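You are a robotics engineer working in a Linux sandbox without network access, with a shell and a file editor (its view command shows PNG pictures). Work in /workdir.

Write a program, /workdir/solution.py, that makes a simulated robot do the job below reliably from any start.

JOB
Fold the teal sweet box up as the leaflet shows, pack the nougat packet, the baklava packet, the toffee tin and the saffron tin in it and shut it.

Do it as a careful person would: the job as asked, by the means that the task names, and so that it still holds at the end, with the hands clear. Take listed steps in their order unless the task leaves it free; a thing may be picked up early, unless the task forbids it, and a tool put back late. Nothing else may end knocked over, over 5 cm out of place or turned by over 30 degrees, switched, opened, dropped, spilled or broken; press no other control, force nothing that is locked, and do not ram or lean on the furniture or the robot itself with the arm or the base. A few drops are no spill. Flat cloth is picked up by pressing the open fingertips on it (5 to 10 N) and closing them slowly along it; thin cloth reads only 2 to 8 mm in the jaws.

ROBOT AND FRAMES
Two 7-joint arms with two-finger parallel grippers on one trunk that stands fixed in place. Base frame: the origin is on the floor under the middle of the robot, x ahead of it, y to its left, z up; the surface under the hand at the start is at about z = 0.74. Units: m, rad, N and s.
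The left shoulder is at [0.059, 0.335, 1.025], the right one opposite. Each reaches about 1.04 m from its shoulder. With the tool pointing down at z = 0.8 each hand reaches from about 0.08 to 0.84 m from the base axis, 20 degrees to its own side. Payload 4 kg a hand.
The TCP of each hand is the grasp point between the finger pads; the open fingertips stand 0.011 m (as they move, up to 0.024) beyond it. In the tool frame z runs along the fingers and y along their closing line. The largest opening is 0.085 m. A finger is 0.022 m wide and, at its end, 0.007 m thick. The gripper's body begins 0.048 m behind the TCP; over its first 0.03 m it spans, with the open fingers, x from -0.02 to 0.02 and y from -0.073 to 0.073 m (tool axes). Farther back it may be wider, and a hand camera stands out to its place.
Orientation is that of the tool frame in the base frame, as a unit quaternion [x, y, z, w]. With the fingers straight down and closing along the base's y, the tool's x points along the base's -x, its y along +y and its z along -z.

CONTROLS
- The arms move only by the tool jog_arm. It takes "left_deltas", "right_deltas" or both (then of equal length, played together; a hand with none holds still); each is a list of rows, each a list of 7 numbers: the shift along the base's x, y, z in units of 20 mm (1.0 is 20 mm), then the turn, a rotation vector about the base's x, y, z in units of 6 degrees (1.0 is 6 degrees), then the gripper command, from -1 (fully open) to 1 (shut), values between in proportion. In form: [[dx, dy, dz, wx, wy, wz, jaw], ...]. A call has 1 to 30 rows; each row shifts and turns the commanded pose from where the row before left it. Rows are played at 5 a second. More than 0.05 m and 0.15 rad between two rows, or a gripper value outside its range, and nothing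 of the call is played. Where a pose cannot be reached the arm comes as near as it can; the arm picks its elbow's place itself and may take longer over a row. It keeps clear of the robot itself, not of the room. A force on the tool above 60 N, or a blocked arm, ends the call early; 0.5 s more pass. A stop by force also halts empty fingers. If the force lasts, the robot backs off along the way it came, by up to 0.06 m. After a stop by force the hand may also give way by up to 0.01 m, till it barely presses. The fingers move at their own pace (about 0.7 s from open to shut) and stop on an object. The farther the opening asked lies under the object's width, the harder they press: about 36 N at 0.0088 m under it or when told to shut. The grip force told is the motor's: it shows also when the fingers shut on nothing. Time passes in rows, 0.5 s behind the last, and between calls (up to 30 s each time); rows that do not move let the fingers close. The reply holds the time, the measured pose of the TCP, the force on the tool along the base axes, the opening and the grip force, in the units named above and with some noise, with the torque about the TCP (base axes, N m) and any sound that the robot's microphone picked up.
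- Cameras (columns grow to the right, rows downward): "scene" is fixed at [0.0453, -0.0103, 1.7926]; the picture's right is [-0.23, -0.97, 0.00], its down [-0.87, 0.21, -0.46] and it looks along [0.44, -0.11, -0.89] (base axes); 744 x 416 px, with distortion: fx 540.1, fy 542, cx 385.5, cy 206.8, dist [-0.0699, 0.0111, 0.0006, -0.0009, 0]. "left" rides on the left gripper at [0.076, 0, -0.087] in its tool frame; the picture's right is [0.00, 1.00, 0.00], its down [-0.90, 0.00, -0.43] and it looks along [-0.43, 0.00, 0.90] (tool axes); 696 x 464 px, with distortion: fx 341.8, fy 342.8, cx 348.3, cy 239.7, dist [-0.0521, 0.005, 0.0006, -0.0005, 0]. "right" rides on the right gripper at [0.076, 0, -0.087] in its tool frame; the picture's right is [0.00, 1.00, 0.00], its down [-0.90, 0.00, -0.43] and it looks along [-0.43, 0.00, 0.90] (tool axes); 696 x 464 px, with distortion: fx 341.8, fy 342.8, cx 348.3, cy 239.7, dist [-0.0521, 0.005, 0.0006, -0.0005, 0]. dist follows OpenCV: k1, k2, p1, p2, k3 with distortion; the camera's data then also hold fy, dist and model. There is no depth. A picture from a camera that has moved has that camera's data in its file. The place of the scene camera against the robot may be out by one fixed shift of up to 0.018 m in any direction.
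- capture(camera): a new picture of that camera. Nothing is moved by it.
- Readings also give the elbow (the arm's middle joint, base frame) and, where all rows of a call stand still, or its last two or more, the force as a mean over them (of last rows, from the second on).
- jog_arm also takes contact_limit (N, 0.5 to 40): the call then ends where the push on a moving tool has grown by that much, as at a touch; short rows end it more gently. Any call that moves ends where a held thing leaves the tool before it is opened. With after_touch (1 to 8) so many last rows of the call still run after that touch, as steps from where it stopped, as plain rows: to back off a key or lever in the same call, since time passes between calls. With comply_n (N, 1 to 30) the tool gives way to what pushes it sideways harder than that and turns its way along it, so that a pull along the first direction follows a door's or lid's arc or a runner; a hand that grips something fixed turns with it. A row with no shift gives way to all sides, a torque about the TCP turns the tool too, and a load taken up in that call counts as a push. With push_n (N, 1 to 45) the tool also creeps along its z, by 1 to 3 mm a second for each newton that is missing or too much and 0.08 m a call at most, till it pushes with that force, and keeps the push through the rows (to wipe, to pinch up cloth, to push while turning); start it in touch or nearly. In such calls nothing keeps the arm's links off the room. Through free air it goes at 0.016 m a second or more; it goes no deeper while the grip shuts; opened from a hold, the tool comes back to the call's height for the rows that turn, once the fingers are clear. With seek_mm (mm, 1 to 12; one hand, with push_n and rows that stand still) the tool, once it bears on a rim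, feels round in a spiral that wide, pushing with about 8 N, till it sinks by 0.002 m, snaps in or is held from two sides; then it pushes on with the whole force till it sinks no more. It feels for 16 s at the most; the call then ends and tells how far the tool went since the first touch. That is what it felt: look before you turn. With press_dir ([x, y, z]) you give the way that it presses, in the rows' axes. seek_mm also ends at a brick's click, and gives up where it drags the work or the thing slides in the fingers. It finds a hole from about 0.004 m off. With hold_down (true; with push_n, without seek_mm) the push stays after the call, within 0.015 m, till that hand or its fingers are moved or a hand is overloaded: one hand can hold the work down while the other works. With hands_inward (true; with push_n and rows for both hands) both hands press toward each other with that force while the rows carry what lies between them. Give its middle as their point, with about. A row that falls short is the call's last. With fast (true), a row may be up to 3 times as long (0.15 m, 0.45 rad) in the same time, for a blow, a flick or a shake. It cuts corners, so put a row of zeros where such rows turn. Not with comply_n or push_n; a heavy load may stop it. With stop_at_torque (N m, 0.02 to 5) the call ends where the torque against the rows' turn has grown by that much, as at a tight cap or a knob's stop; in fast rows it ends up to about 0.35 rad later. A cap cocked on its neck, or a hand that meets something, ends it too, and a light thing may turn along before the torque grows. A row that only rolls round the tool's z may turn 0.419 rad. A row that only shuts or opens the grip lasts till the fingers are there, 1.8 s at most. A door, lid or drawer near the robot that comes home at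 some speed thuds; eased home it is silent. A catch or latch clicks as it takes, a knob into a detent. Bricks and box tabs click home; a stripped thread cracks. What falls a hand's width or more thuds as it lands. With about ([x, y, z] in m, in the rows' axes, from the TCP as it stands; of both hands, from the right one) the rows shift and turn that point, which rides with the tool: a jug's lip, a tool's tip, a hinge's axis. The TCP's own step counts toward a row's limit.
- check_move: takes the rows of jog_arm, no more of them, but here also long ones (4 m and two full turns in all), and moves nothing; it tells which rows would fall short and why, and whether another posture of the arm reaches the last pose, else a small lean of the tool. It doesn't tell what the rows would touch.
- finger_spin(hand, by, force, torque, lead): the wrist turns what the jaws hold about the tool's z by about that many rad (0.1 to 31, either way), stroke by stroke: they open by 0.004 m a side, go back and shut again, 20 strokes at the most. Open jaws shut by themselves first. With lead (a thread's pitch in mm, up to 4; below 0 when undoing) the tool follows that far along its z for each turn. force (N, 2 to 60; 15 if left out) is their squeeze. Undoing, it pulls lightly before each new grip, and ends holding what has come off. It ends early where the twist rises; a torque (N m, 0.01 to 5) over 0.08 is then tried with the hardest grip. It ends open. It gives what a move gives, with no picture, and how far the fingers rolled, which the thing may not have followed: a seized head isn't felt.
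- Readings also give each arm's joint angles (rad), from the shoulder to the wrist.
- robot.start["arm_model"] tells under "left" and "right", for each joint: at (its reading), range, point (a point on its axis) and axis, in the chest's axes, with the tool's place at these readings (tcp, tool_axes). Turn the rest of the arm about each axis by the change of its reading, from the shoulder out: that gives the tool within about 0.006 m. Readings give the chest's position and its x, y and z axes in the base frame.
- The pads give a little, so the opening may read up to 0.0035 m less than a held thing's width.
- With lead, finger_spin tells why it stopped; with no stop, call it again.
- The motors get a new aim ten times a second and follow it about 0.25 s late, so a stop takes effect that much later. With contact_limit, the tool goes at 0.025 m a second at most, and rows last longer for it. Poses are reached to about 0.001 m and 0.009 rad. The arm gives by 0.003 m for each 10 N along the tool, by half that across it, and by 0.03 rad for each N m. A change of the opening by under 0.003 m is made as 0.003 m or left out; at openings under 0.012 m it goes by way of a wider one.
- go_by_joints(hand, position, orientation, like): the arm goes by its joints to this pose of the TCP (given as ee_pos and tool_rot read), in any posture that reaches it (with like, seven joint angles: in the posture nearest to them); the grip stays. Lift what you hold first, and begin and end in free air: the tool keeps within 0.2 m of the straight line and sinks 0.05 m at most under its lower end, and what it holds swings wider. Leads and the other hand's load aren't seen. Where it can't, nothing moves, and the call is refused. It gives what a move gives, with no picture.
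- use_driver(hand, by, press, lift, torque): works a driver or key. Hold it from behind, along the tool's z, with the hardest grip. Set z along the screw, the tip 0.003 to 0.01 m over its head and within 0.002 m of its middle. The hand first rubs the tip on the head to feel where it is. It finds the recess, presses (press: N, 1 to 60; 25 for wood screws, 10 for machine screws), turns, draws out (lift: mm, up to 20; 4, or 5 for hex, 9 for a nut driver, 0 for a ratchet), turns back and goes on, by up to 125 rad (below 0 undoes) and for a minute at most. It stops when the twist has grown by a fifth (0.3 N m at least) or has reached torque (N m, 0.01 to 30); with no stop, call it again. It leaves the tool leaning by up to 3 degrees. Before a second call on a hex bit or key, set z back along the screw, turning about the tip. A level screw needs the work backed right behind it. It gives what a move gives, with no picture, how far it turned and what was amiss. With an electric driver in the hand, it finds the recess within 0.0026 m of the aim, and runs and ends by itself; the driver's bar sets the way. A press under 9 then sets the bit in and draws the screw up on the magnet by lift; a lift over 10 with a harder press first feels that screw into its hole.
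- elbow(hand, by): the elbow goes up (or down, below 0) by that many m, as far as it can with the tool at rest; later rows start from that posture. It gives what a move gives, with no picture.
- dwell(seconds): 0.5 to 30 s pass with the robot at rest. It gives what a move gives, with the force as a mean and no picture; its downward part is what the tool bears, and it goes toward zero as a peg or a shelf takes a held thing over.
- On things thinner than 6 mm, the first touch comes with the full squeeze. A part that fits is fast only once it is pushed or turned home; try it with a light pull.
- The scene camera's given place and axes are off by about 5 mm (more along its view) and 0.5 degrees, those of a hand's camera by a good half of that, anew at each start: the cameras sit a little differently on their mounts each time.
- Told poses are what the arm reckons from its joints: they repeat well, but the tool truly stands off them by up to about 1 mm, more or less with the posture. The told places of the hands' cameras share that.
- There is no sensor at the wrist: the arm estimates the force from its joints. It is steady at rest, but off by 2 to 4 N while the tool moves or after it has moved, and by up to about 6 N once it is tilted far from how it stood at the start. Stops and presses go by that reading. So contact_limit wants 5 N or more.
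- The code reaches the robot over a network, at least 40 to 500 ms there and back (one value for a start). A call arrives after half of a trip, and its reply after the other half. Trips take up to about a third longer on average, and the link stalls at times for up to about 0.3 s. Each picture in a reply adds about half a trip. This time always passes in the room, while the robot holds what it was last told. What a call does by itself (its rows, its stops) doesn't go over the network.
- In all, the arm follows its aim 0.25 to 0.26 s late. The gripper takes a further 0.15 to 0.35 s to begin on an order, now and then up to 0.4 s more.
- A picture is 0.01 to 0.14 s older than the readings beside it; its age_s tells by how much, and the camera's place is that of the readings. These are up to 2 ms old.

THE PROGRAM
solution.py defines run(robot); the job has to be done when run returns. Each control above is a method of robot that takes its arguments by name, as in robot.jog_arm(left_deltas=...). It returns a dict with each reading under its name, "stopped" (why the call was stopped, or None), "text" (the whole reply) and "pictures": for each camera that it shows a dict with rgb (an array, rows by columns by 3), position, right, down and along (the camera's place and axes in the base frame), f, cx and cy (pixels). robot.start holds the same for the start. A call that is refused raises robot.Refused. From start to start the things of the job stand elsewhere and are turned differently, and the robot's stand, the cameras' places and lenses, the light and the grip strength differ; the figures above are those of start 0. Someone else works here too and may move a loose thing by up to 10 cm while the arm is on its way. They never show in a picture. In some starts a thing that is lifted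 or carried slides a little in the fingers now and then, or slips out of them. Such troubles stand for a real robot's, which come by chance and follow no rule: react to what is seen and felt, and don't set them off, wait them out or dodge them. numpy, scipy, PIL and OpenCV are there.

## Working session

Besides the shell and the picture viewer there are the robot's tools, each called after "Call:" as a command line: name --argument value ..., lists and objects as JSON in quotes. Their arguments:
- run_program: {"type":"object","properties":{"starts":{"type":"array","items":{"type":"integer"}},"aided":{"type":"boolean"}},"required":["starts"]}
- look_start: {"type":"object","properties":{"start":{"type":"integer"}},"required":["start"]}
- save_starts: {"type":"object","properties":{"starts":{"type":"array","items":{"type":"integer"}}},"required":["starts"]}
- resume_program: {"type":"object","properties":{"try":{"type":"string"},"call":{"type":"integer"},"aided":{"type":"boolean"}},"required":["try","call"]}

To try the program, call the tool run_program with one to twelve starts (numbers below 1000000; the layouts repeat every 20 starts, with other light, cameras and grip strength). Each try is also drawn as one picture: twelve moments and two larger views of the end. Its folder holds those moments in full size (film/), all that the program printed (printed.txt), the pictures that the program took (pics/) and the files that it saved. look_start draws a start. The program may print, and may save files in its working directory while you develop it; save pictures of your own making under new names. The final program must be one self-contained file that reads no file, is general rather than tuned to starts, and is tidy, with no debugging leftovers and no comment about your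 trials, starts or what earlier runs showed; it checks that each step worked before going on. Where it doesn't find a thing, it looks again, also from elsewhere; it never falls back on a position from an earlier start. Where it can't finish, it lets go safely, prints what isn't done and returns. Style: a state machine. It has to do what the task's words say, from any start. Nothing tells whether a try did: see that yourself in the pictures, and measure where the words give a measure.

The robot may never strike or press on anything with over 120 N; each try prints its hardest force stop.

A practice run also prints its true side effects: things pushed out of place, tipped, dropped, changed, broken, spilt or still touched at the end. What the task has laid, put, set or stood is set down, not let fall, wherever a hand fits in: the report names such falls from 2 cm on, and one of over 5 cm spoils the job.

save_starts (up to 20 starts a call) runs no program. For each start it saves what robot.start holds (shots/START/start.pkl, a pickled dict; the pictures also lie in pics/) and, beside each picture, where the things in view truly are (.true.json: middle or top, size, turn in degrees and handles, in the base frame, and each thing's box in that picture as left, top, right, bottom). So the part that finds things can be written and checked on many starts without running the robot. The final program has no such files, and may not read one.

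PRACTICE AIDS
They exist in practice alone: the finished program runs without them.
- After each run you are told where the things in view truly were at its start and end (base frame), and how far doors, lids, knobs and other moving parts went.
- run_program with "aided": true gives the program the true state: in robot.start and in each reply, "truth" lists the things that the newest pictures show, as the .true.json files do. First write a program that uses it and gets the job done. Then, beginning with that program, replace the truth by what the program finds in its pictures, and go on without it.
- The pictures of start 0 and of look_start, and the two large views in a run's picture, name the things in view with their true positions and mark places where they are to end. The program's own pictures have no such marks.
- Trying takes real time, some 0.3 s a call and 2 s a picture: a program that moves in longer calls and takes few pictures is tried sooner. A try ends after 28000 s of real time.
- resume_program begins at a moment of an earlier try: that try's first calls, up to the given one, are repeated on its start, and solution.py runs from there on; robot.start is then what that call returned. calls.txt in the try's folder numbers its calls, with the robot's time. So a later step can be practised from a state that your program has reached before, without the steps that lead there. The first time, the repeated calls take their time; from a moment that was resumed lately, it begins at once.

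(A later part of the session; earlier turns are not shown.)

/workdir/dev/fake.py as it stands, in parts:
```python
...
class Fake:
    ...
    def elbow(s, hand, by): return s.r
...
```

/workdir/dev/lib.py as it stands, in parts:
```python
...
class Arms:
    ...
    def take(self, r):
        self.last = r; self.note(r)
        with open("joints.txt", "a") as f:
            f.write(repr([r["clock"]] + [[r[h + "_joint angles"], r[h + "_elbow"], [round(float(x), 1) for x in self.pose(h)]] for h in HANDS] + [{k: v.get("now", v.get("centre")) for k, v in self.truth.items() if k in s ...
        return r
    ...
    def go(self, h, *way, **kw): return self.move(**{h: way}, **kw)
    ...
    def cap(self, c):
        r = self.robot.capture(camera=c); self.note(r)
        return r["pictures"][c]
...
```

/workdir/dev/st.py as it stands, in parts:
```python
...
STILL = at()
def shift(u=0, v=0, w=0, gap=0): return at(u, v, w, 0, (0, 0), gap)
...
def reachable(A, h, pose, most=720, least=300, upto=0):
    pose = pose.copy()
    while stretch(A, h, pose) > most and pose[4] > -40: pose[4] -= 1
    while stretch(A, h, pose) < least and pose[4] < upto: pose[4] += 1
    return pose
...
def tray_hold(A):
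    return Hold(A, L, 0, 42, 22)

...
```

```bash
cd /workdir/dev; ls; cat lib.py
```

```text
e12.py
e13.py
e14.py
e15.py
e16.py
e17.py
fake.py
kin.py
lib.py
logs.sh
mk.sh
old
st.py
t1.py
vis.py
import time
import numpy as np
import cv2
from scipy.spatial.transform import Rotation as Rot
np.set_printoptions(suppress=True, linewidth=200, formatter={'float_kind': lambda x: f'{x:.4g}'})
_log = None
def print(*a):
    global _log
    if _log is None: _log = open('log.txt', 'w')
    _log.write(' '.join(str(x) for x in a) + '\n'); _log.flush()
L, R = HANDS = ("left", "right")
DOWN = np.diag([-1.0, 1.0, -1.0])
TIP = 24.5
KEEP = np.nan
def sind(a): return np.sin(np.radians(a))
def cosd(a): return np.cos(np.radians(a))
def turn(rotvec): return Rot.from_rotvec(np.radians(rotvec)).as_matrix()
def attitude(pose): return turn([-pose[5], pose[4], 0]) @ turn([0, 0, pose[3]]) @ DOWN
def at(u=KEEP, v=KEEP, w=KEEP, spin=KEEP, lean=(KEEP, KEEP), gap=KEEP):
    return np.array([u, v, w, spin, *lean, gap], float)

class Frame:
    def __init__(self, x, y, yaw, z=744.0):
        self.o, self.yaw, self.R = np.array([x, y, z], float), yaw, turn([0, 0, yaw])
    def point(self, p): return np.asarray(p, float) @ self.R.T + self.o
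    def local(self, p): return (np.asarray(p, float) - self.o) @ self.R
    def to_base(self, q): return np.array([*self.point(q[:3]), q[3] + self.yaw, *(self.R[:2, :2] @ q[4:6]), q[6]])
    def from_base(self, q): return np.array([*self.local(q[:3]), q[3] - self.yaw, *(q[4:6] @ self.R[:2, :2]), q[6]])

class Short(Exception): pass
class Arms:
    def __init__(self, robot):
        self.robot, self.last = robot, robot.start
        self.frame = Frame(0, 0, 0)
        self.cmd = {}
        for h in HANDS:
            j7 = robot.start[h + "_joint angles"][6]
            guess = np.degrees(2.5 - j7) * (1 if h == L else -1)
            g = robot.start[h + "_finger_gap"] * 1000
            self.cmd[h] = at(spin=guess, gap=0 if g < 3 else min(g, 85))
            self.sync(h)
        self.truth = {}
        self.note(robot.start)
    def measured(self, h):
        M = Rot.from_quat(self.last[h + "_tool_rot"]).as_matrix()
        up = -M[:, 2]
        side = np.hypot(up[0], up[1])
        lean = up[:2] / max(side, 1e-9) * np.degrees(np.arctan2(side, up[2]))
        S = turn([-lean[1], lean[0], 0]).T @ M @ DOWN
        spin = np.degrees(np.arctan2(S[1, 0], S[0, 0]))
        spin += 360 * np.round((self.cmd[h][3] - spin) / 360)
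        return np.array([*(np.array(self.last[h + "_ee_pos"]) * 1000 + TIP * M[:, 2]), spin, *lean, self.last[h + "_finger_gap"] * 1000])
    def sync(self, h): self.cmd[h] = np.append(self.measured(h)[:6], self.cmd[h][6])
    def pose(self, h): return self.frame.from_base(self.measured(h))
    def aim(self, h): return self.frame.from_base(self.cmd[h])
    def force(self, h): return np.array(self.last[h + "_ft_force"]) @ self.frame.R
    def note(self, r):
        self.live = {t["name"] for t in r.get("truth", []) or []}
        for t in r.get("truth", []) or []:
            self.truth[t["name"]] = t
    def take(self, r):
        self.last = r; self.note(r)
        with open("joints.txt", "a") as f:
            f.write(repr([r["clock"]] + [[r[h + "_joint angles"], r[h + "_elbow"], [round(float(x), 1) for x in self.pose(h)]] for h in HANDS] + [{k: v.get("now", v.get("centre")) for k, v in self.truth.items() if k in self.live}]) + "\n")
        return r
    @staticmethod
    def row(a, b):
        Ma, Mb = attitude(a), attitude(b)
        shift = b[:3] - TIP * Mb[:, 2] - a[:3] + TIP * Ma[:, 2]
        return [float(x) for x in (*(shift / 20), *(np.degrees(Rot.from_matrix(Mb @ Ma.T).as_rotvec()) / 6), np.clip(1 - b[6] / 42.5, -1, 1))]
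    def move(self, left=(), right=(), step=44, swing=8, jaw=99, check=False, **kw):
        if kw.get('fast'): swing *= 2.8
        ways = {h: list(w) for h, w in zip(HANDS, (left, right)) if len(w)}
        poses = {h: [self.aim(h)] for h in ways}
        for i in range(max(map(len, ways.values()))):
            goals = {h: np.where(np.isnan(w[i]), poses[h][-1], w[i]) if i < len(w) else poses[h][-1] for h, w in ways.items()}
            n = 1
            for h, goal in goals.items():
                d = goal - poses[h][-1]
                tilt = np.hypot(d[4], d[5])
                angle = np.hypot(d[3], tilt) + abs(d[3]) * 0.0 + min(abs(d[3]), tilt) * 0.4
                n = max(n, int(np.ceil(max((np.linalg.norm(d[:3]) + 0.43 * tilt) / step, angle / swing, abs(d[6]) / jaw) - 1e-6)))
            for h, goal in goals.items():
                poses[h] += list(np.linspace(poses[h][-1], goal, n + 1)[1:])
        poses = {h: [self.frame.to_base(q) for q in qs] for h, qs in poses.items()}
        for i in range(0, len(next(iter(poses.values()))) - 1, 30):
            rows = {h + "_deltas": [self.row(a, b) for a, b in zip(qs[i:i + 30], qs[i + 1:i + 31])] for h, qs in poses.items()}
            if check:
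                print("CHECK", self.robot.check_move(**rows)["text"]); return
            r = self.take(self.robot.jog_arm(**rows, **kw))
            for h, qs in poses.items(): self.cmd[h] = qs[i:i + 31][-1]
            extra = [e for e in r["text"].split("\n") if e and not e.startswith(("clock", "left_", "right_", "chest", "stop", "left joints", "right joints", "hardest", "elbow"))]
            if extra: print("   NOTE", " / ".join(extra)[:400])
            short = "out of reach" in r["text"]
            if r["stopped"] or short:
                for h in HANDS if r['stopped'] else ways: self.sync(h)
                if short: self.show("SHORT"); print(*[self.last[h + "_joint angles"] for h in HANDS]); raise Short()
                break
        return r
    def go(self, h, *way, **kw): return self.move(**{h: way}, **kw)
    def give(self, h): return self.pose(h)[:3] - self.aim(h)[:3]
    def cap(self, c):
        r = self.robot.capture(camera=c); self.note(r)
        return r["pictures"][c]
    def angles(self):
        short = lambda k: "".join(w[0] for w in k.replace("teal sweet box ", "").split())
        now = {short(k): round(v["now"]) for k, v in self.truth.items() if "now" in v}
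        old, self.shown = getattr(self, "shown", {}), now
        return " ".join(f"{k}={v}" for k, v in now.items() if abs(v - old.get(k, 0)) > 1)
    def show(self, tag="", *hands):
        r = self.last
        I = lambda a: ",".join(f"{x:.0f}" for x in np.round(a) + 0.0)
        b = self.truth.get("teal sweet box", {})
        c = [*self.frame.local(np.array(b["centre"]) * 1000)[:2], (b['yaw'] % 360) - 180 - self.frame.yaw, b.get("tilt", 0)] if b else [0]
        print(f"{tag} t{r.get('clock'):.0f}" + (" STOP " + r["stopped"][8:60] if r.get("stopped") else ""), *[f"{h[0]} {I(self.pose(h)[:3])} d{I(self.give(h))} F{I(self.force(h))}" + (f" g{self.pose(h)[6]:.1f}" if self.pose(h)[6] > 0.5 else "") for h in hands or HANDS], self.angles(), "box" + I(c) if np.abs(c).max() > 1.5 else "")

PIV = {"": (0, 0), "inner wall": (0, 170), "wall top": (0, 143.1), "front wall": (0, 115.8), "lid": (0, -226.2), "back wall": (0, -116), "lid flap": (0, -332.1),
       "left lid wing": (110.5, -229.5), "right lid wing": (-110.5, -229.5), "left front ear": (120.5, 117.3), "right front ear": (-120.5, 117.3),
       "left side": (120.9, 0), "right side": (-120.9, 0), "left back ear": (120.3, -115.5), "right back ear": (-120.3, -115.5)}
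def true_frame(A):
    a, b = [], []
    for k, uv in PIV.items():
        t = A.truth.get(("teal sweet box " + k).strip())
        if t and t["name"] in A.live and abs(t["centre"][2] - 0.7455) < 0.0012:
            a.append(uv); b.append(np.array(t["centre"][:2]) * 1000)
    a, b = np.array(a), np.array(b)
    if len(a) < 3:
        t = A.truth["teal sweet box"]; A.frame = Frame(t["centre"][0] * 1000, t["centre"][1] * 1000, (t["yaw"] % 360) - 180); return
    ac, bc = a - a.mean(0), b - b.mean(0)
    th = np.degrees(np.arctan2((ac[:, 0] * bc[:, 1] - ac[:, 1] * bc[:, 0]).sum(), (ac * bc).sum()))
    A.frame = Frame(*(b.mean(0) - turn([0, 0, th])[:2, :2] @ a.mean(0)), th)
LAYOUTS = [(0.493,-0.027),(0.609,-0.049),(0.506,0.046),(0.461,0.033),(0.447,0.043),(0.649,0.129),(0.462,0.139),(0.656,0.044),(0.565,-0.034),(0.493,0.194),(0.586,0.065),(0.561,0.018),(0.604,-0.018),(0.633,0.126),(0.601,0.048),(0.534,0.099),(0.589,0.002),(0.498,-0.003),(0.506,0.13),(0.559,-0.014)]
def layout(A):
    return int(np.argmin(np.linalg.norm(np.array(LAYOUTS) - A.truth["teal sweet box"]["centre"][:2], axis=1)))
```

```bash
cd /workdir/dev; cat st.py; cat e17.py
```

```text
SHOULDER = {L: np.array([59, 335, 1025]), R: np.array([59, -335, 1025])}
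UP = np.array([0, 0, 1.0])
STILL = at()
def shift(u=0, v=0, w=0, gap=0): return at(u, v, w, 0, (0, 0), gap)
def stretch(A, h, pose):
    q = A.frame.to_base(at(*pose[:3], 0, pose[4:6], 0))
    return np.linalg.norm(q[:3] - 334 * attitude(q)[:, 2] - SHOULDER[h])
def reachable(A, h, pose, most=720, least=300, upto=0):
    pose = pose.copy()
    while stretch(A, h, pose) > most and pose[4] > -40: pose[4] -= 1
    while stretch(A, h, pose) < least and pose[4] < upto: pose[4] += 1
    return pose
def compliance(A, h, pose):
    dx, dy = (A.frame.point(pose[:3]) - SHOULDER[h])[:2] / 1000
    return np.array([[0.58, 0, 0.5 * dx], [0, 0.58, 0.4 * dy], [0.5 * dx, 0.4 * dy, 0.3 + dx * dx + dy * dy]])
def loaded(A, h, pose, force):
    """The aim that leaves the tip at pose under this force on it."""
    return np.concatenate([pose[:3] - compliance(A, h, pose) @ force, pose[3:]])

class Hold:
    """A shut hand that presses a panel on the mat."""
    def __init__(self, A, h, u, v, lean):
        self.A, self.h = A, h
        side = 1 if h == L else -1
        self.pose = reachable(A, h, at(u, v, 0, side * 270, (-8, side * lean), 0), least=480, upto=8)
        self.pose[2] = 3 + 11 * sind(lean) + 6 * abs(sind(self.pose[4]))
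        self.n = min(32, 25 / compliance(A, h, self.pose)[2, 2])
    def above(self, w=80): return self.pose + shift(w=w)
    def against(self, push=(0, 0)): return loaded(self.A, self.h, self.pose, np.array([*push, self.n]))

class Edge:
    """Poses of a fingertip about a crease: d is how far its leading face stands outside the crease."""
    def __init__(self, A, h, crease, out, length, spin, half, overhang=5):
        self.A, self.h, self.length, self.spin = A, h, length, spin
        self.out, self.crease = np.array([*out, 0], float), np.array([*crease, 0], float)
        self.lean = reachable(A, h, at(*(self.crease + self.out * (length + half + 6)), spin, -self.out[:2] * overhang))[4:6]
        tilt = -np.dot(self.lean, out)
        self.half = half * cosd(tilt) + 3 * np.tan(np.radians(tilt))
        self.crease[2] = half * sind(tilt)
    def at(self, d, w): return at(*(self.crease + self.out * (d + self.half) + UP * w), self.spin, self.lean, 0)
    def arc(self, a, push, down=0):
        along, across = self.out * cosd(a) + UP * sind(a), UP * cosd(a) - self.out * sind(a)
        return loaded(self.A, self.h, self.at(self.length * cosd(a), self.length * sind(a)), push * along - min(2, a / 6) * across + down * UP)

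def stroke(A, edge, hold, steps):
    """Steps of (angle, push, down), with the holding hand bearing against the push."""
    A.move(**{edge.h: [edge.arc(*s) for s in steps], hold.h: [hold.against(-0.55 * s[1] * cosd(s[0]) * edge.out[:2]) for s in steps]})

def land(A, edge, hold):
    n = edge.length + 6
    A.move(**{edge.h: [edge.at(n, 45), edge.at(n, 9), edge.at(n, -3), STILL], hold.h: [hold.against()]})
    z0 = A.pose(edge.h)[2] - edge.crease[2]
    edge.crease[2] += z0
    return z0

def lift_edge(A, edge, hold, tag, arcs):
    h = edge.h
    push = arcs[0][1]
    for attempt in range(4):
        z0 = land(A, edge, hold)
        stroke(A, edge, hold, [(0, 0, 3), (0, push / 2, 3), (0, push, 2)] + arcs)
        A.show(f"{tag} z0 {z0:.1f} give {A.give(h) @ edge.out:.1f}")
        if A.give(h) @ edge.out > 2.5 or "Fake" in str(type(A.robot)): return True
        A.move(**{h: [at(w=45)], hold.h: [hold.against()]})
        true_frame(A)
    raise Short()

def rising(push, top=38):
    return [(a, push * min(1, 1.55 - a / 40)) for a in (4, 8, 11, 13.5, 16, 18.5, 21, 24, 28, 33, top)]

def fold_panel(A, e, hold, push, tag, flat=False):
    lift_edge(A, e, hold, tag, rising(push))
    n, k = e.length, e.length / 47
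    way = [e.at(n + 5, 31 * k), e.at(n + 9, 12), e.at(n + 5, 2), e.at(n - 3, 2), e.at(38 * k, 3)] + [e.at(d * k, w * k) for d, w in ((35, 9), (30, 16), (20, 23), (3, 27), (-13, 26))]
    way += [e.at(-22, 18), e.at(-28, 10), e.at(-31, 0), STILL] if flat else [e.at(-24, 25)]
    A.move(**{e.h: way, hold.h: [hold.against()] * 4 + [hold.against(-4 * e.out[:2])]}); A.show(" over", e.h)

def fold_side(A, s, hold):
    e = Edge(A, L, (s * 96.5, 18), (s, 0), 47, 180, 11, 1)
    fold_panel(A, e, hold, 22 if s < 0 else 18, f"side{s}")
    return e

def ear_pose(A, h, s, e, a, spin0, w=None, r=42):
    off = np.interp(a, (140, 172), (12, 0))
    u = 100 - r * sind(a) + off * cosd(a) + 14 * max(0, 1 - a / 30)
    v = 88 + r * cosd(a) + off * sind(a)
    return reachable(A, h, at(s * u, e * v, 9 + 8 * sind(a) if w is None else w, spin0 + s * e * a * 0.45, (s * 12 * cosd(a), e * (16 + 4 * sind(a))), 0))

def fold_ear(A, h, s, e, spin0, most=145):
    p = ear_pose(A, h, s, e, 0, spin0); p[0] += s * 4; p = reachable(A, h, p)
    A.go(h, p + shift(w=75), p, *[ear_pose(A, h, s, e, a, spin0) for a in (0, 20, 45, 70, 95, 120, 145, 160, 172)], STILL, step=30); A.show(f"ear{s}{e}", h)
    A.go(h, ear_pose(A, h, s, e, 140, spin0), ear_pose(A, h, s, e, 110, spin0), ear_pose(A, h, s, e, 80, spin0), at(v=e * 120, w=85, spin=spin0 + s * e * 20))

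def jaws(u, v, w, spin, lean, gap):
    """The pose that has the open fingertips on either side of (u, v, w)."""
    pose = at(u, v, w, spin, lean, gap)
    pose[:3] += attitude(pose)[:, 2] * (57.1 - np.sqrt(57.1 ** 2 - max(gap / 2 - 4.9, 0) ** 2))
    return pose

def pinch_side(A, s, v, press):
    p = at(s * 96.5, v, 18, -270, (0, -20), 0)
    while stretch(A, R, p) > 712 and p[5] > -40: p[5] -= 1
    wide = p + shift(s * 16, gap=44)
    A.go(R, wide + shift(0, -20, 65), wide)
    A.go(R, p + shift(s * 2, gap=9), p, STILL, STILL, loaded(A, R, p, press * UP), jaw=12); A.show(f"pinch {s} {p[5]}")
    return p

def release_side(A, p):
    A.go(R, p, p + shift(gap=22), STILL, STILL, p + shift(0, -15, 65, 22))

def front_first(A, U, hold):
    e = Edge(A, L, (U, 143), (0, 1), 50, 180, 6, 5)
    lift_edge(A, e, hold, "front", [(a, 12) for a in (4, 8, 12, 16, 20, 27, 32, 40, 46)] + [(53, 9), (60, 7)])
    way = lambda *pts: [reachable(A, L, at(U, v, z, 180, (0, l))) for v, z, l in pts]
    A.move(left=[e.at(16, 43)] + way((185, 44, 5), (206, 24, 18), (206, 7, 30)), right=[hold.against()]); A.show(" out", L)
    A.go(L, *way((196, 6, 30), (192, 9, 30), (187, 15, 30), (179, 22, 30), (164, 28, 30), (146, 31, 30), (133, 29, 30), (124, 24, 30)), step=20); A.show(" over", L)
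    def grip(fw, slope, r=20, gap=0):
        v, w = np.array([91.5, 1.5]) + 48.2 * np.array([cosd(fw), sind(fw)]) + r * np.array([cosd(slope), sind(slope)])
        return reachable(A, L, jaws(U, v, w, 180, (0, 90 - slope), gap))
    A.go(L, *way((146, 33, 30), (172, 40, 30), (184, 56, 28)), grip(0, 63, 72), grip(0, 63, 72, 44), STILL, STILL, grip(0, 63, 22, 44)); A.show(" fork", L)
    A.go(L, grip(0, 63, 20, 8), grip(0, 63), STILL, STILL, jaw=14); A.show(" pinch", L)
    A.go(L, *[grip(*x) for x in ((12, 68), (24, 75), (36, 82), (50, 88), (62, 92), (74, 95))], STILL); A.show(" pull")
    A.go(L, grip(52, 92), grip(32, 88), grip(32, 88, gap=26), STILL, STILL, grip(32, 88, 70, 26)); A.show(" let go", L)
    A.move(left=[at(U, 150, 98, gap=0), *way((180, 75, 25), (168, 34, 33))], right=[hold.above(0), hold.above(70)]); A.show(" rest", L)

def front_roll(A, U):
    way = lambda u, *pts: [reachable(A, L, at(u, v, z, 180, (4, l))) for v, z, l in pts]
    A.go(L, *way(U, (166, 32, 33)))
    p = pinch_side(A, -1, -20, 10)
    A.go(L, *way(U, (146, 30, 35), (135, 38, 35), (121, 47, 35), (105, 55, 34), (88, 62, 31)), step=18); A.show(" raise")
    A.go(L, *way(U, (70, 64, 25), (58, 62, 20), (53, 59, 18)), step=14); A.show(" hook")
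    release_side(A, p); A.show("near free", L)
    p = pinch_side(A, 1, -55, 0)
    A.go(L, *way(U, (51, 50, 18), (49, 40, 18)), step=8); A.show(" down")
    release_side(A, p); A.show("far free", L)

def lock(A, U):
    lean = reachable(A, L, at(55, 75, 15, 180, (12, 0)))[4]
    bite = lambda inner, outer, w, l=0: jaws(55, (inner + outer) / 2, w + 11 * abs(sind(lean)), 180, (lean, l), outer - inner)
    finger = lambda v, w, l=-20: reachable(A, R, at(-52, v, w, -270, (-10, l), 0))
    A.move(left=[at(lean=(max(lean, 4), 22))], right=[at(0, -70, 100, gap=0), finger(10, 85), finger(46, 62), finger(47, 38)]); A.show("take over")
    A.go(L, at(U, 50, 52), at(50, 72, 80, 180, (lean, 8)), bite(44, 99, 75), STILL, STILL, bite(44, 99, 54), bite(44, 98, 40)); A.show("touch")
    A.move(right=[finger(48, 30), finger(50, 22), finger(54, 15)], left=[bite(44, 97, 36), bite(47, 95, 28), bite(52, 94, 22)]); A.show("both")
    hold = Hold(A, R, -38, 5, 24); hold.n = 20
    A.move(right=[finger(35, 16), hold.above(8), hold.above(0), hold.against()], left=[STILL, bite(56, 94, 17, -2), bite(61, 94, 13, -5), bite(66, 94, 9, -7)]); A.show("held")
    for attempt in range(4):
        A.go(L, bite(86, 86.1, 10, -7), STILL, STILL); A.show(" shut", L)
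        A.go(L, bite(86, 86.1, 11, 4), bite(86, 86.1, 12, 15), STILL, swing=6); A.show(" lean", L)
        A.go(L, bite(88, 88.1, 11, 0), STILL); A.show(" square", L)
        if A.pose(L)[6] < 11: break
    top = finger(86, 58, -12)
    A.go(R, hold.above(0), hold.above(60), top + shift(w=14), top)
    for n in (30, 42):
        r = A.move(right=[loaded(A, R, top - shift(w=4), n * UP), STILL], left=[STILL, at(gap=13), STILL, STILL, STILL]); A.show(f"press {n}")
        if "click" in r["text"]: break
        A.go(L, at(gap=0), STILL, STILL, STILL)
    A.go(L, at(gap=26), STILL, STILL)
    A.move(right=[top, top + shift(w=30)], left=[STILL, at(w=85)]); A.show("locked")

def back_ear(A, s):
    def pose(a, r=40, off=15, w=24):
        return reachable(A, R, at(s * (96.5 - r * sind(a) + off * cosd(a)), -88 - r * cosd(a) - off * sind(a), w, -180, (0, -10), 0))
    A.go(R, pose(0, off=24, w=75), pose(0, off=24), *[pose(a) for a in (0, 30, 60, 90, 120)], pose(150, off=13), pose(172, off=8), STILL, step=24); A.show(f"back ear {s}", R)
    A.go(R, pose(140), pose(100), pose(75, off=18), pose(75, off=18, w=75)); A.show(" off", R)

def tray_hold(A):
    return Hold(A, L, 0, 42, 22)

def back_ears(A):
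    hold = tray_hold(A)
    A.go(R, at(-110, -60, 110, lean=(0, 0), gap=0), at(-130, -140, 110))
    A.go(R, at(spin=-180), swing=23)
    A.go(L, hold.above(85), hold.above(10), hold.against()); A.show("tray")
    for s in (-1, 1): back_ear(A, s)
    return hold

def wings(A, old, U=0):
    hold = Hold(A, L, 45, -228, 24)
    A.move(left=[old.above(0), old.above(85), hold.above(85), hold.above(14), hold.above(0)], right=[at(60, -260, 100), at(-150, -300, 100), at(-155, -260, 70, -180, (0, 0))])
    true_frame(A)
    e = Edge(A, R, (-92, -258), (-1, 0), 40, -180, 11, 1)
    fold_panel(A, e, hold, 21, "near wing", True)
    old, hold = hold, Hold(A, L, -45, -228, 24)
    A.move(right=[e.at(-20, 22), e.at(-3, 38), e.at(10, 80) + shift(v=-50), at(0, -330, 90), reachable(A, R, at(150, -270, 80, -180, (-3, 0)))], left=[old.above(0), old.above(14), STILL, hold.above(14), hold.above(0)])
    true_frame(A)
    e = Edge(A, R, (92, -258), (1, 0), 40, -180, 11, 1)
    fold_panel(A, e, hold, 18, "far wing", True)
    old, hold = hold, Hold(A, L, U, -205, 20)
    A.move(right=[e.at(-20, 22), e.at(-3, 38), e.at(10, 80) + shift(v=-50), at(U, -370, 85, -270, (0, 0))], left=[old.above(0), old.above(14), STILL, hold.above(14), hold.above(0)])
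    true_frame(A)
    e = Edge(A, R, (U, -312.7), (0, -1), 39.3, -270, 11, 1)
    fold_panel(A, e, hold, 20, "flap", True)
    old, hold = hold, tray_hold(A)
    A.move(right=[e.at(-20, 22), e.at(-3, 38), e.at(10, 70)], left=[old.above(0), old.above(85), hold.above(85), hold.above(10), hold.above(0)]); A.show("flap off", R)
    return hold

def lid_pose(A, a, r, lean, U=0):
    centre, r = (np.array([-91.8, 1.5]), r + 47.9) if a <= 90 else (np.array([-91.8, 49.4]), r)
    tip = centre + r * np.array([-cosd(a), sind(a)]) - 1.5 * np.array([sind(a), cosd(a)]) - 11 * np.array([cosd(lean), sind(lean)])
    return reachable(A, R, at(U, *tip, -270, (0, -lean), 0))

def lid_end(a, beyond=0): return np.array([-91.8, 1.5]) + (220.9 + beyond) * np.array([-cosd(a), sind(a)])

def wedge_pose(A, a, U=0, lean=30):
    corner = lid_end(a, 1.5) + 25 * np.array([sind(lean), -cosd(lean)])
    return reachable(A, R, at(U, *(corner - 11 * np.array([cosd(lean), sind(lean)])), -270, (0, -lean), 0))

def raise_lid(A, hold, U=0):
    def wing(a, pull=0, gap=0, height=16):
        v, w = np.array([-91.8, 1.5]) + (165 + pull) * np.array([-cosd(a), sind(a)]) + height * np.array([sind(a), cosd(a)])
        return reachable(A, R, jaws(-91.5, v, w, -270, (0, 0.8 * a - 20), gap))
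    A.move(right=[wing(0, gap=30, height=70), wing(0, gap=30), wing(0, gap=8), wing(0), STILL, STILL], left=[hold.against()], jaw=20); A.show("pinch wing")
    A.go(R, *[wing(a, p) for a, p in ((4, 1), (10, 3), (18, 4), (26, 4), (34, 3), (45, 2), (56, 1))], step=36); A.show(" lifted")
    A.go(R, wing(44), wing(32), wing(20), wing(20, gap=24), STILL, STILL, wing(20, gap=24, height=62)); A.show(" let go", R)
    start = wedge_pose(A, 12, U) + shift(v=-24)
    A.go(R, at(U, -330, 140, gap=0), start + shift(0, -15, 60), start, *[wedge_pose(A, a, U) for a in (14, 23, 34, 46, 60)], lid_pose(A, 75, 148, 28, U), lid_pose(A, 90, 148, 22, U)); A.show(" upright")
    A.go(R, *[lid_pose(A, a, 148, 20, U) for a in (100, 110, 120, 130)], step=16); A.show(" creased")

def run(robot):
    A = Arms(robot)
    if robot.start["clock"] > 5:
        A.cap("scene"); true_frame(A); A.show("resumed")
        hold = tray_hold(A); A.cap(L)
        raise_lid(A, hold)
        A.go(R, *[lid_pose(A, a, 148, l) for a, l in ((110, 20), (90, 25), (75, 35), (60, 42))]); A.cap("scene"); A.show("rest")
        stop = at(0, 106, 14, 270, (0, 20), 0)
        A.go(L, hold.above(0), hold.above(70), stop + shift(0, 15, 70), stop + shift(v=8), stop)
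        A.go(R, *[lid_pose(A, a, 148, l) for a, l in ((75, 35), (90, 25), (110, 20), (130, 15), (150, 8))]); A.cap(L); A.show("150")
        for a, back in ((157, 6), (162, 10), (166, 10), (170, 10), (174, 4), (178, 0), (181, -3), (184, -3), (188, -3)):
            A.go(R, lid_pose(A, a, 148, 3) - shift(v=back), STILL); A.show(f"{a}")
        A.cap(L)
        A.go(R, at(w=54), STILL, STILL); A.show("eased"); A.go(R, at(w=65), STILL, STILL); A.show("eased")
        A.go(R, at(0, -50, 200)); A.cap("scene"); A.show("off")
        return
    k = layout(A)
    true_frame(A)
    hold = Hold(A, R, 40, -12, 24)
    A.move(left=[at(-100, 170, 170, 180, (0, 0), 0)], right=[hold.above(110) + shift(v=-60)], fast=True)
    A.take(robot.elbow(hand=R, by=0.3))
    A.cap("scene")
    A.move(left=[at(-160, 18, 80)], right=[hold.above(12), hold.above(0)])
    try:
        e = fold_side(A, -1, hold)
        old, hold = hold, Hold(A, R, -40, -12, 24)
        far = reachable(A, L, at(150, 30, 85, 180, (-5, 0)))
        A.move(left=[e.at(-3, 45), e.at(16, 85) + shift(v=50), at(0, 90, 95), far], right=[old.above(0), old.above(14), hold.above(14), hold.above(0)])
        true_frame(A)
        e = fold_side(A, 1, hold)
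        true_frame(A)
        A.move(left=[e.at(-3, 45), e.at(16, 85), reachable(A, L, at(120, 125, 90, 180, (0, 8)))], right=[hold.against()])
        fold_ear(A, L, 1, 1, 180)
        fold_ear(A, L, -1, 1, 180)
        old, hold = hold, Hold(A, R, -10, 8, 24)
        A.move(right=[old.above(0), old.above(12), hold.above(12), hold.above(0)], left=[at(-30, 180, 85)])
        A.cap("scene")
        true_frame(A)
        front_first(A, -10, hold)
        true_frame(A)
        front_roll(A, 35)
        true_frame(A)
        lock(A, 35)
    except Short: print("gave up")
```

```bash
cd /workdir/dev; cat kin.py; cat fake.py; cat vis.py; cat mk.sh logs.sh
```

```text
import pickle, numpy as np
from scipy.spatial.transform import Rotation as Rot
np.set_printoptions(suppress=True, precision=2, linewidth=200)
S=pickle.load(open('/workdir/shots/0/start.pkl','rb'))
def fk(h,q):
    m=S['arm_model'][h]; M=np.eye(3); t=np.zeros(3); pts=[]
    for p,a,q0,qq in zip(m['point'],m['axis'],m['at'],q):
        p=np.array(p); pts.append(M@p+t); Rj=Rot.from_rotvec(np.array(a)*(qq-q0)).as_matrix()
        t=t+M@(p-Rj@p); M=M@Rj
    pts.append(M@np.array(m['tcp'])+t)
    return (np.array(pts)+[0,0,1.025])*1000, M@np.array(m['tool_axes']).T
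def links(h,q):
    P,T=fk(h,q)
    return dict(upper=(P[1],P[3]),fore=(P[3],P[5]),wrist=(P[5],P[6]),grip=(P[6],P[7]-T[:,2]*60),cam=(P[7]+T@[76,0,-87],)*2)
def dist(a,b):
    s=np.linspace(0,1,30)[:,None]; A=a[0]+s*(a[1]-a[0]); B=b[0]+s*(b[1]-b[0])
    return np.linalg.norm(A[:,None]-B[None],axis=2).min()
def near(ql,qr,n=3):
    a,b=links('left',ql),links('right',qr)
    return sorted((round(dist(a[i],b[j])),i,j) for i in a for j in b)[:n]
def swivel(h,q):
    P,_=fk(h,q); d=P[5]-P[1]; d/=np.linalg.norm(d); up=np.array([0,0,1.])-d*d[2]; up/=np.linalg.norm(up)
    out=np.cross(up,d)*(1 if h=='left' else -1); e=P[3]-P[1]
    return np.degrees(np.arctan2(e@out,e@up))
if __name__=='__main__':
    import sys
    for r in sys.argv[1:]:
        rows=[eval(l) for l in open(f'/workdir/runs/{r}/joints.txt')]
        print(r,' '.join(f"{x[0]:.0f}:{swivel('left',x[1][0]):.0f}/{swivel('right',x[2][0]):.0f}/{near(x[1][0],x[2][0])[0][0]}" for x in rows[::2]))
        print('  last',near(rows[-1][1][0],rows[-1][2][0]))
"""Dry run of solution.py on a contact-free stand-in: checks row limits, counts time."""
import sys, pickle, json, numpy as np, os, importlib.util
from scipy.spatial.transform import Rotation as Rot
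class Fake:
    class Refused(Exception): pass
    def __init__(s, k):
        s.start = pickle.load(open(f'/workdir/shots/{k}/start.pkl', 'rb'))
        tr = {}
        for c in ('scene', 'left', 'right'):
            j = json.load(open(f'/workdir/shots/{k}/pics/000_{c}.true.json'))
            for t in (j if isinstance(j, list) else j.get('things', j.get('truth'))): tr[t['name']] = t
        s.start['truth'] = list(tr.values())
        s.r = dict(s.start); s.r['clock'] = 0.0; s.r['text'] = ''; s.calls = 0
    def jog_arm(s, left_deltas=None, right_deltas=None, **kw):
        r = dict(s.r); n = 0; s.calls += 1
        for h, rows in (('left', left_deltas), ('right', right_deltas)):
            if rows is None: continue
            n = len(rows); assert 1 <= n <= 30
            p = np.array(r[h + '_ee_pos']); q = Rot.from_quat(r[h + '_tool_rot'])
            for w in rows:
                w = np.array(w); assert np.isfinite(w).all(), w
                m = 3 if kw.get('fast') else 1
                m = 2.79 if m == 1 and np.linalg.norm(w[:3]) < 0.01 else m
                assert np.linalg.norm(w[:3]) * .02 <= .05 * m and np.radians(np.linalg.norm(w[3:6]) * 6) <= .15 * m and abs(w[6]) <= 1, w
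                p = p + w[:3] * .02; q = Rot.from_rotvec(np.radians(w[3:6] * 6)) * q
            r[h + '_ee_pos'] = list(p); r[h + '_tool_rot'] = list(q.as_quat()); r[h + '_finger_gap'] = (1 - w[6]) * .0425
        r['clock'] = round(r['clock'] + n * .2 + .65, 1); r['stopped'] = None; s.r = r
        return r
    def go_by_joints(s, hand, position, orientation, like=None):
        s.r = dict(s.r, clock=s.r['clock'] + 4, stopped=None); s.r[hand + '_ee_pos'] = position; s.r[hand + '_tool_rot'] = orientation; return s.r
    def elbow(s, hand, by): return s.r
    def capture(s, camera): s.r = dict(s.r, clock=round(s.r['clock'] + .2, 1)); return dict(s.r, pictures=s.start['pictures'])
os.chdir('/workdir/tmp')
for k in sys.argv[1:]:
    sp = importlib.util.spec_from_file_location('sol', '/workdir/solution.py'); m = importlib.util.module_from_spec(sp); sp.loader.exec_module(m)
    f = Fake(int(k)); m.run(f); print(k, 'ok', f.r['clock'], f.calls)
import json, cv2, numpy as np
from lib import *
from builtins import print
def load(path):
    c=json.load(open(path+'.json')); c['rgb']=cv2.imread(path+'.png')[...,::-1].copy()
    for k in ('position','right','down','along','dist'): c[k]=np.array(c[k],float)
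    return c
def project(c,P):
    d=np.asarray(P,float)-c['position']
    z=d@c['along']; x=d@c['right']/z; y=d@c['down']/z
    k1,k2,p1,p2,k3=c['dist']; r=x*x+y*y; g=1+r*(k1+r*(k2+r*k3))
    return np.stack([c['f']*(x*g+2*p1*x*y+p2*(r+2*x*x))+c['cx'], c['fy']*(y*g+p1*(r+2*y*y)+2*p2*x*y)+c['cy']],-1)
def rectify(c,B,u0,u1,v0,v1,s,w=3):
    u,v=np.meshgrid(np.arange(u1,u0,-1/s),np.arange(v1,v0,-1/s),indexing='ij')
    P=B.o+np.stack([u,v,np.full_like(u,w)],-1)@B.R.T/1000
    m=project(c,P).astype(np.float32)
    return cv2.remap(c['rgb'],m[...,0],m[...,1],cv2.INTER_CUBIC)
#!/bin/bash
cd /workdir/dev; cat lib.py "$@" > /workdir/solution.py
#!/bin/bash
cd /workdir; date; n=$(ls runs | sed 's/_.*//' | sort -n | tail -1); n=${1:-$n}
for d in runs/${n}_*; do echo "== $d"; cat $d/log.txt; done
```

```bash
cd /workdir/dev
ls /workdir /workdir/runs | head -100; ls /workdir/runs/027_start9 /workdir/runs/027_start9/pics
```

```text
/workdir:
dev
pics
runs
shots
solution.py
start0
tmp

/workdir/runs:
002_start0
003_start0
003_start15
003_start2
004_start0
004_start15
004_start17
004_start2
005_start0
005_start15
005_start17
006_start0
006_start7
007_start0
008_start0
008_start7
009_start0
009_start2
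009_start3
009_start5
009_start7
010_start0
010_start2
010_start7
011_start0
011_start4
011_start7
011_start9
012_start0
012_start4
012_start5
012_start7
013_start0
013_start13
013_start4
014_start0
014_start4
014_start5
015_start0
015_start2
015_start4
015_start5
015_start8
016_start0
016_start2
016_start4
016_start5
016_start8
016_start9
017_start2
018_start0
018_start5
018_start9
019_start2
020_start0
020_start2
020_start8
020_start9
021_start2
022_start2
023_start0
023_start4
023_start5
023_start7
023_start8
023_start9
024_start2
025_start4
025_start5
025_start8
025_start9
026_start2
027_start4
027_start5
027_start8
027_start9
/workdir/runs/027_start9:
calls.txt
film
film.png
joints.txt
log.txt
pics
printed.txt
solution.py

/workdir/runs/027_start9/pics:
000_left.json
000_left.png
000_right.json
000_right.png
000_scene.json
000_scene.png
004_scene.json
004_scene.png
030_scene.json
030_scene.png
```

View /workdir/start0/pics/000_scene.png

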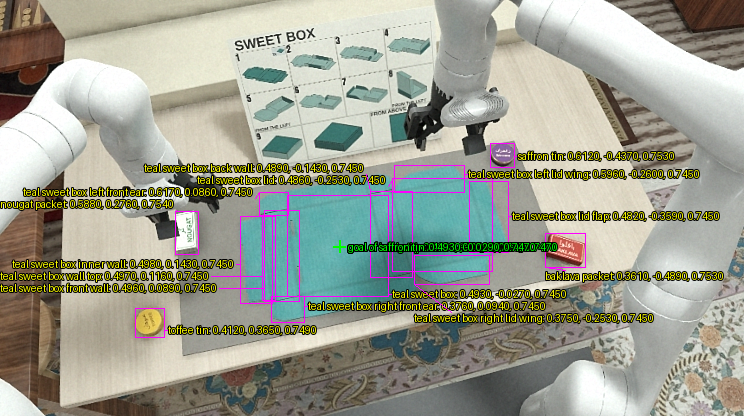

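```bash
cd /workdir/dev; python3 - <<'E'
s=open('st.py').read()
s=s.replace("off = np.interp(a, (140, 172), (12, 0))","off = np.interp(a, (140, 172), (12, 7))")
s=s.replace("p[0] += s * 4; p = reachable(A, h, p)\n    A.go(h, p + shift(w=75), p,","p[0] += s * 8; p = reachable(A, h, p)\n    A.go(h, p + shift(w=75), STILL, p + shift(w=40), p,")
open('st.py','w').write(s)
s=open('e17.py').read()
s=s.replace("hold = tray_hold(A); A.cap(L)\n","hold = tray_hold(A); A.take(robot.elbow(hand=L, by=0.3)); A.cap(L)\n")
s=s.replace("A.take(robot.elbow(hand=R, by=0.3))","A.take(robot.elbow(hand=R, by=0.3)); A.take(robot.elbow(hand=L, by=0.3))")
open('e17.py','w').write(s)
E
./mk.sh st.py e17.py; python3 fake.py 0 4
```

```text
0 ok 106.0 48
4 ok 106.0 48
```

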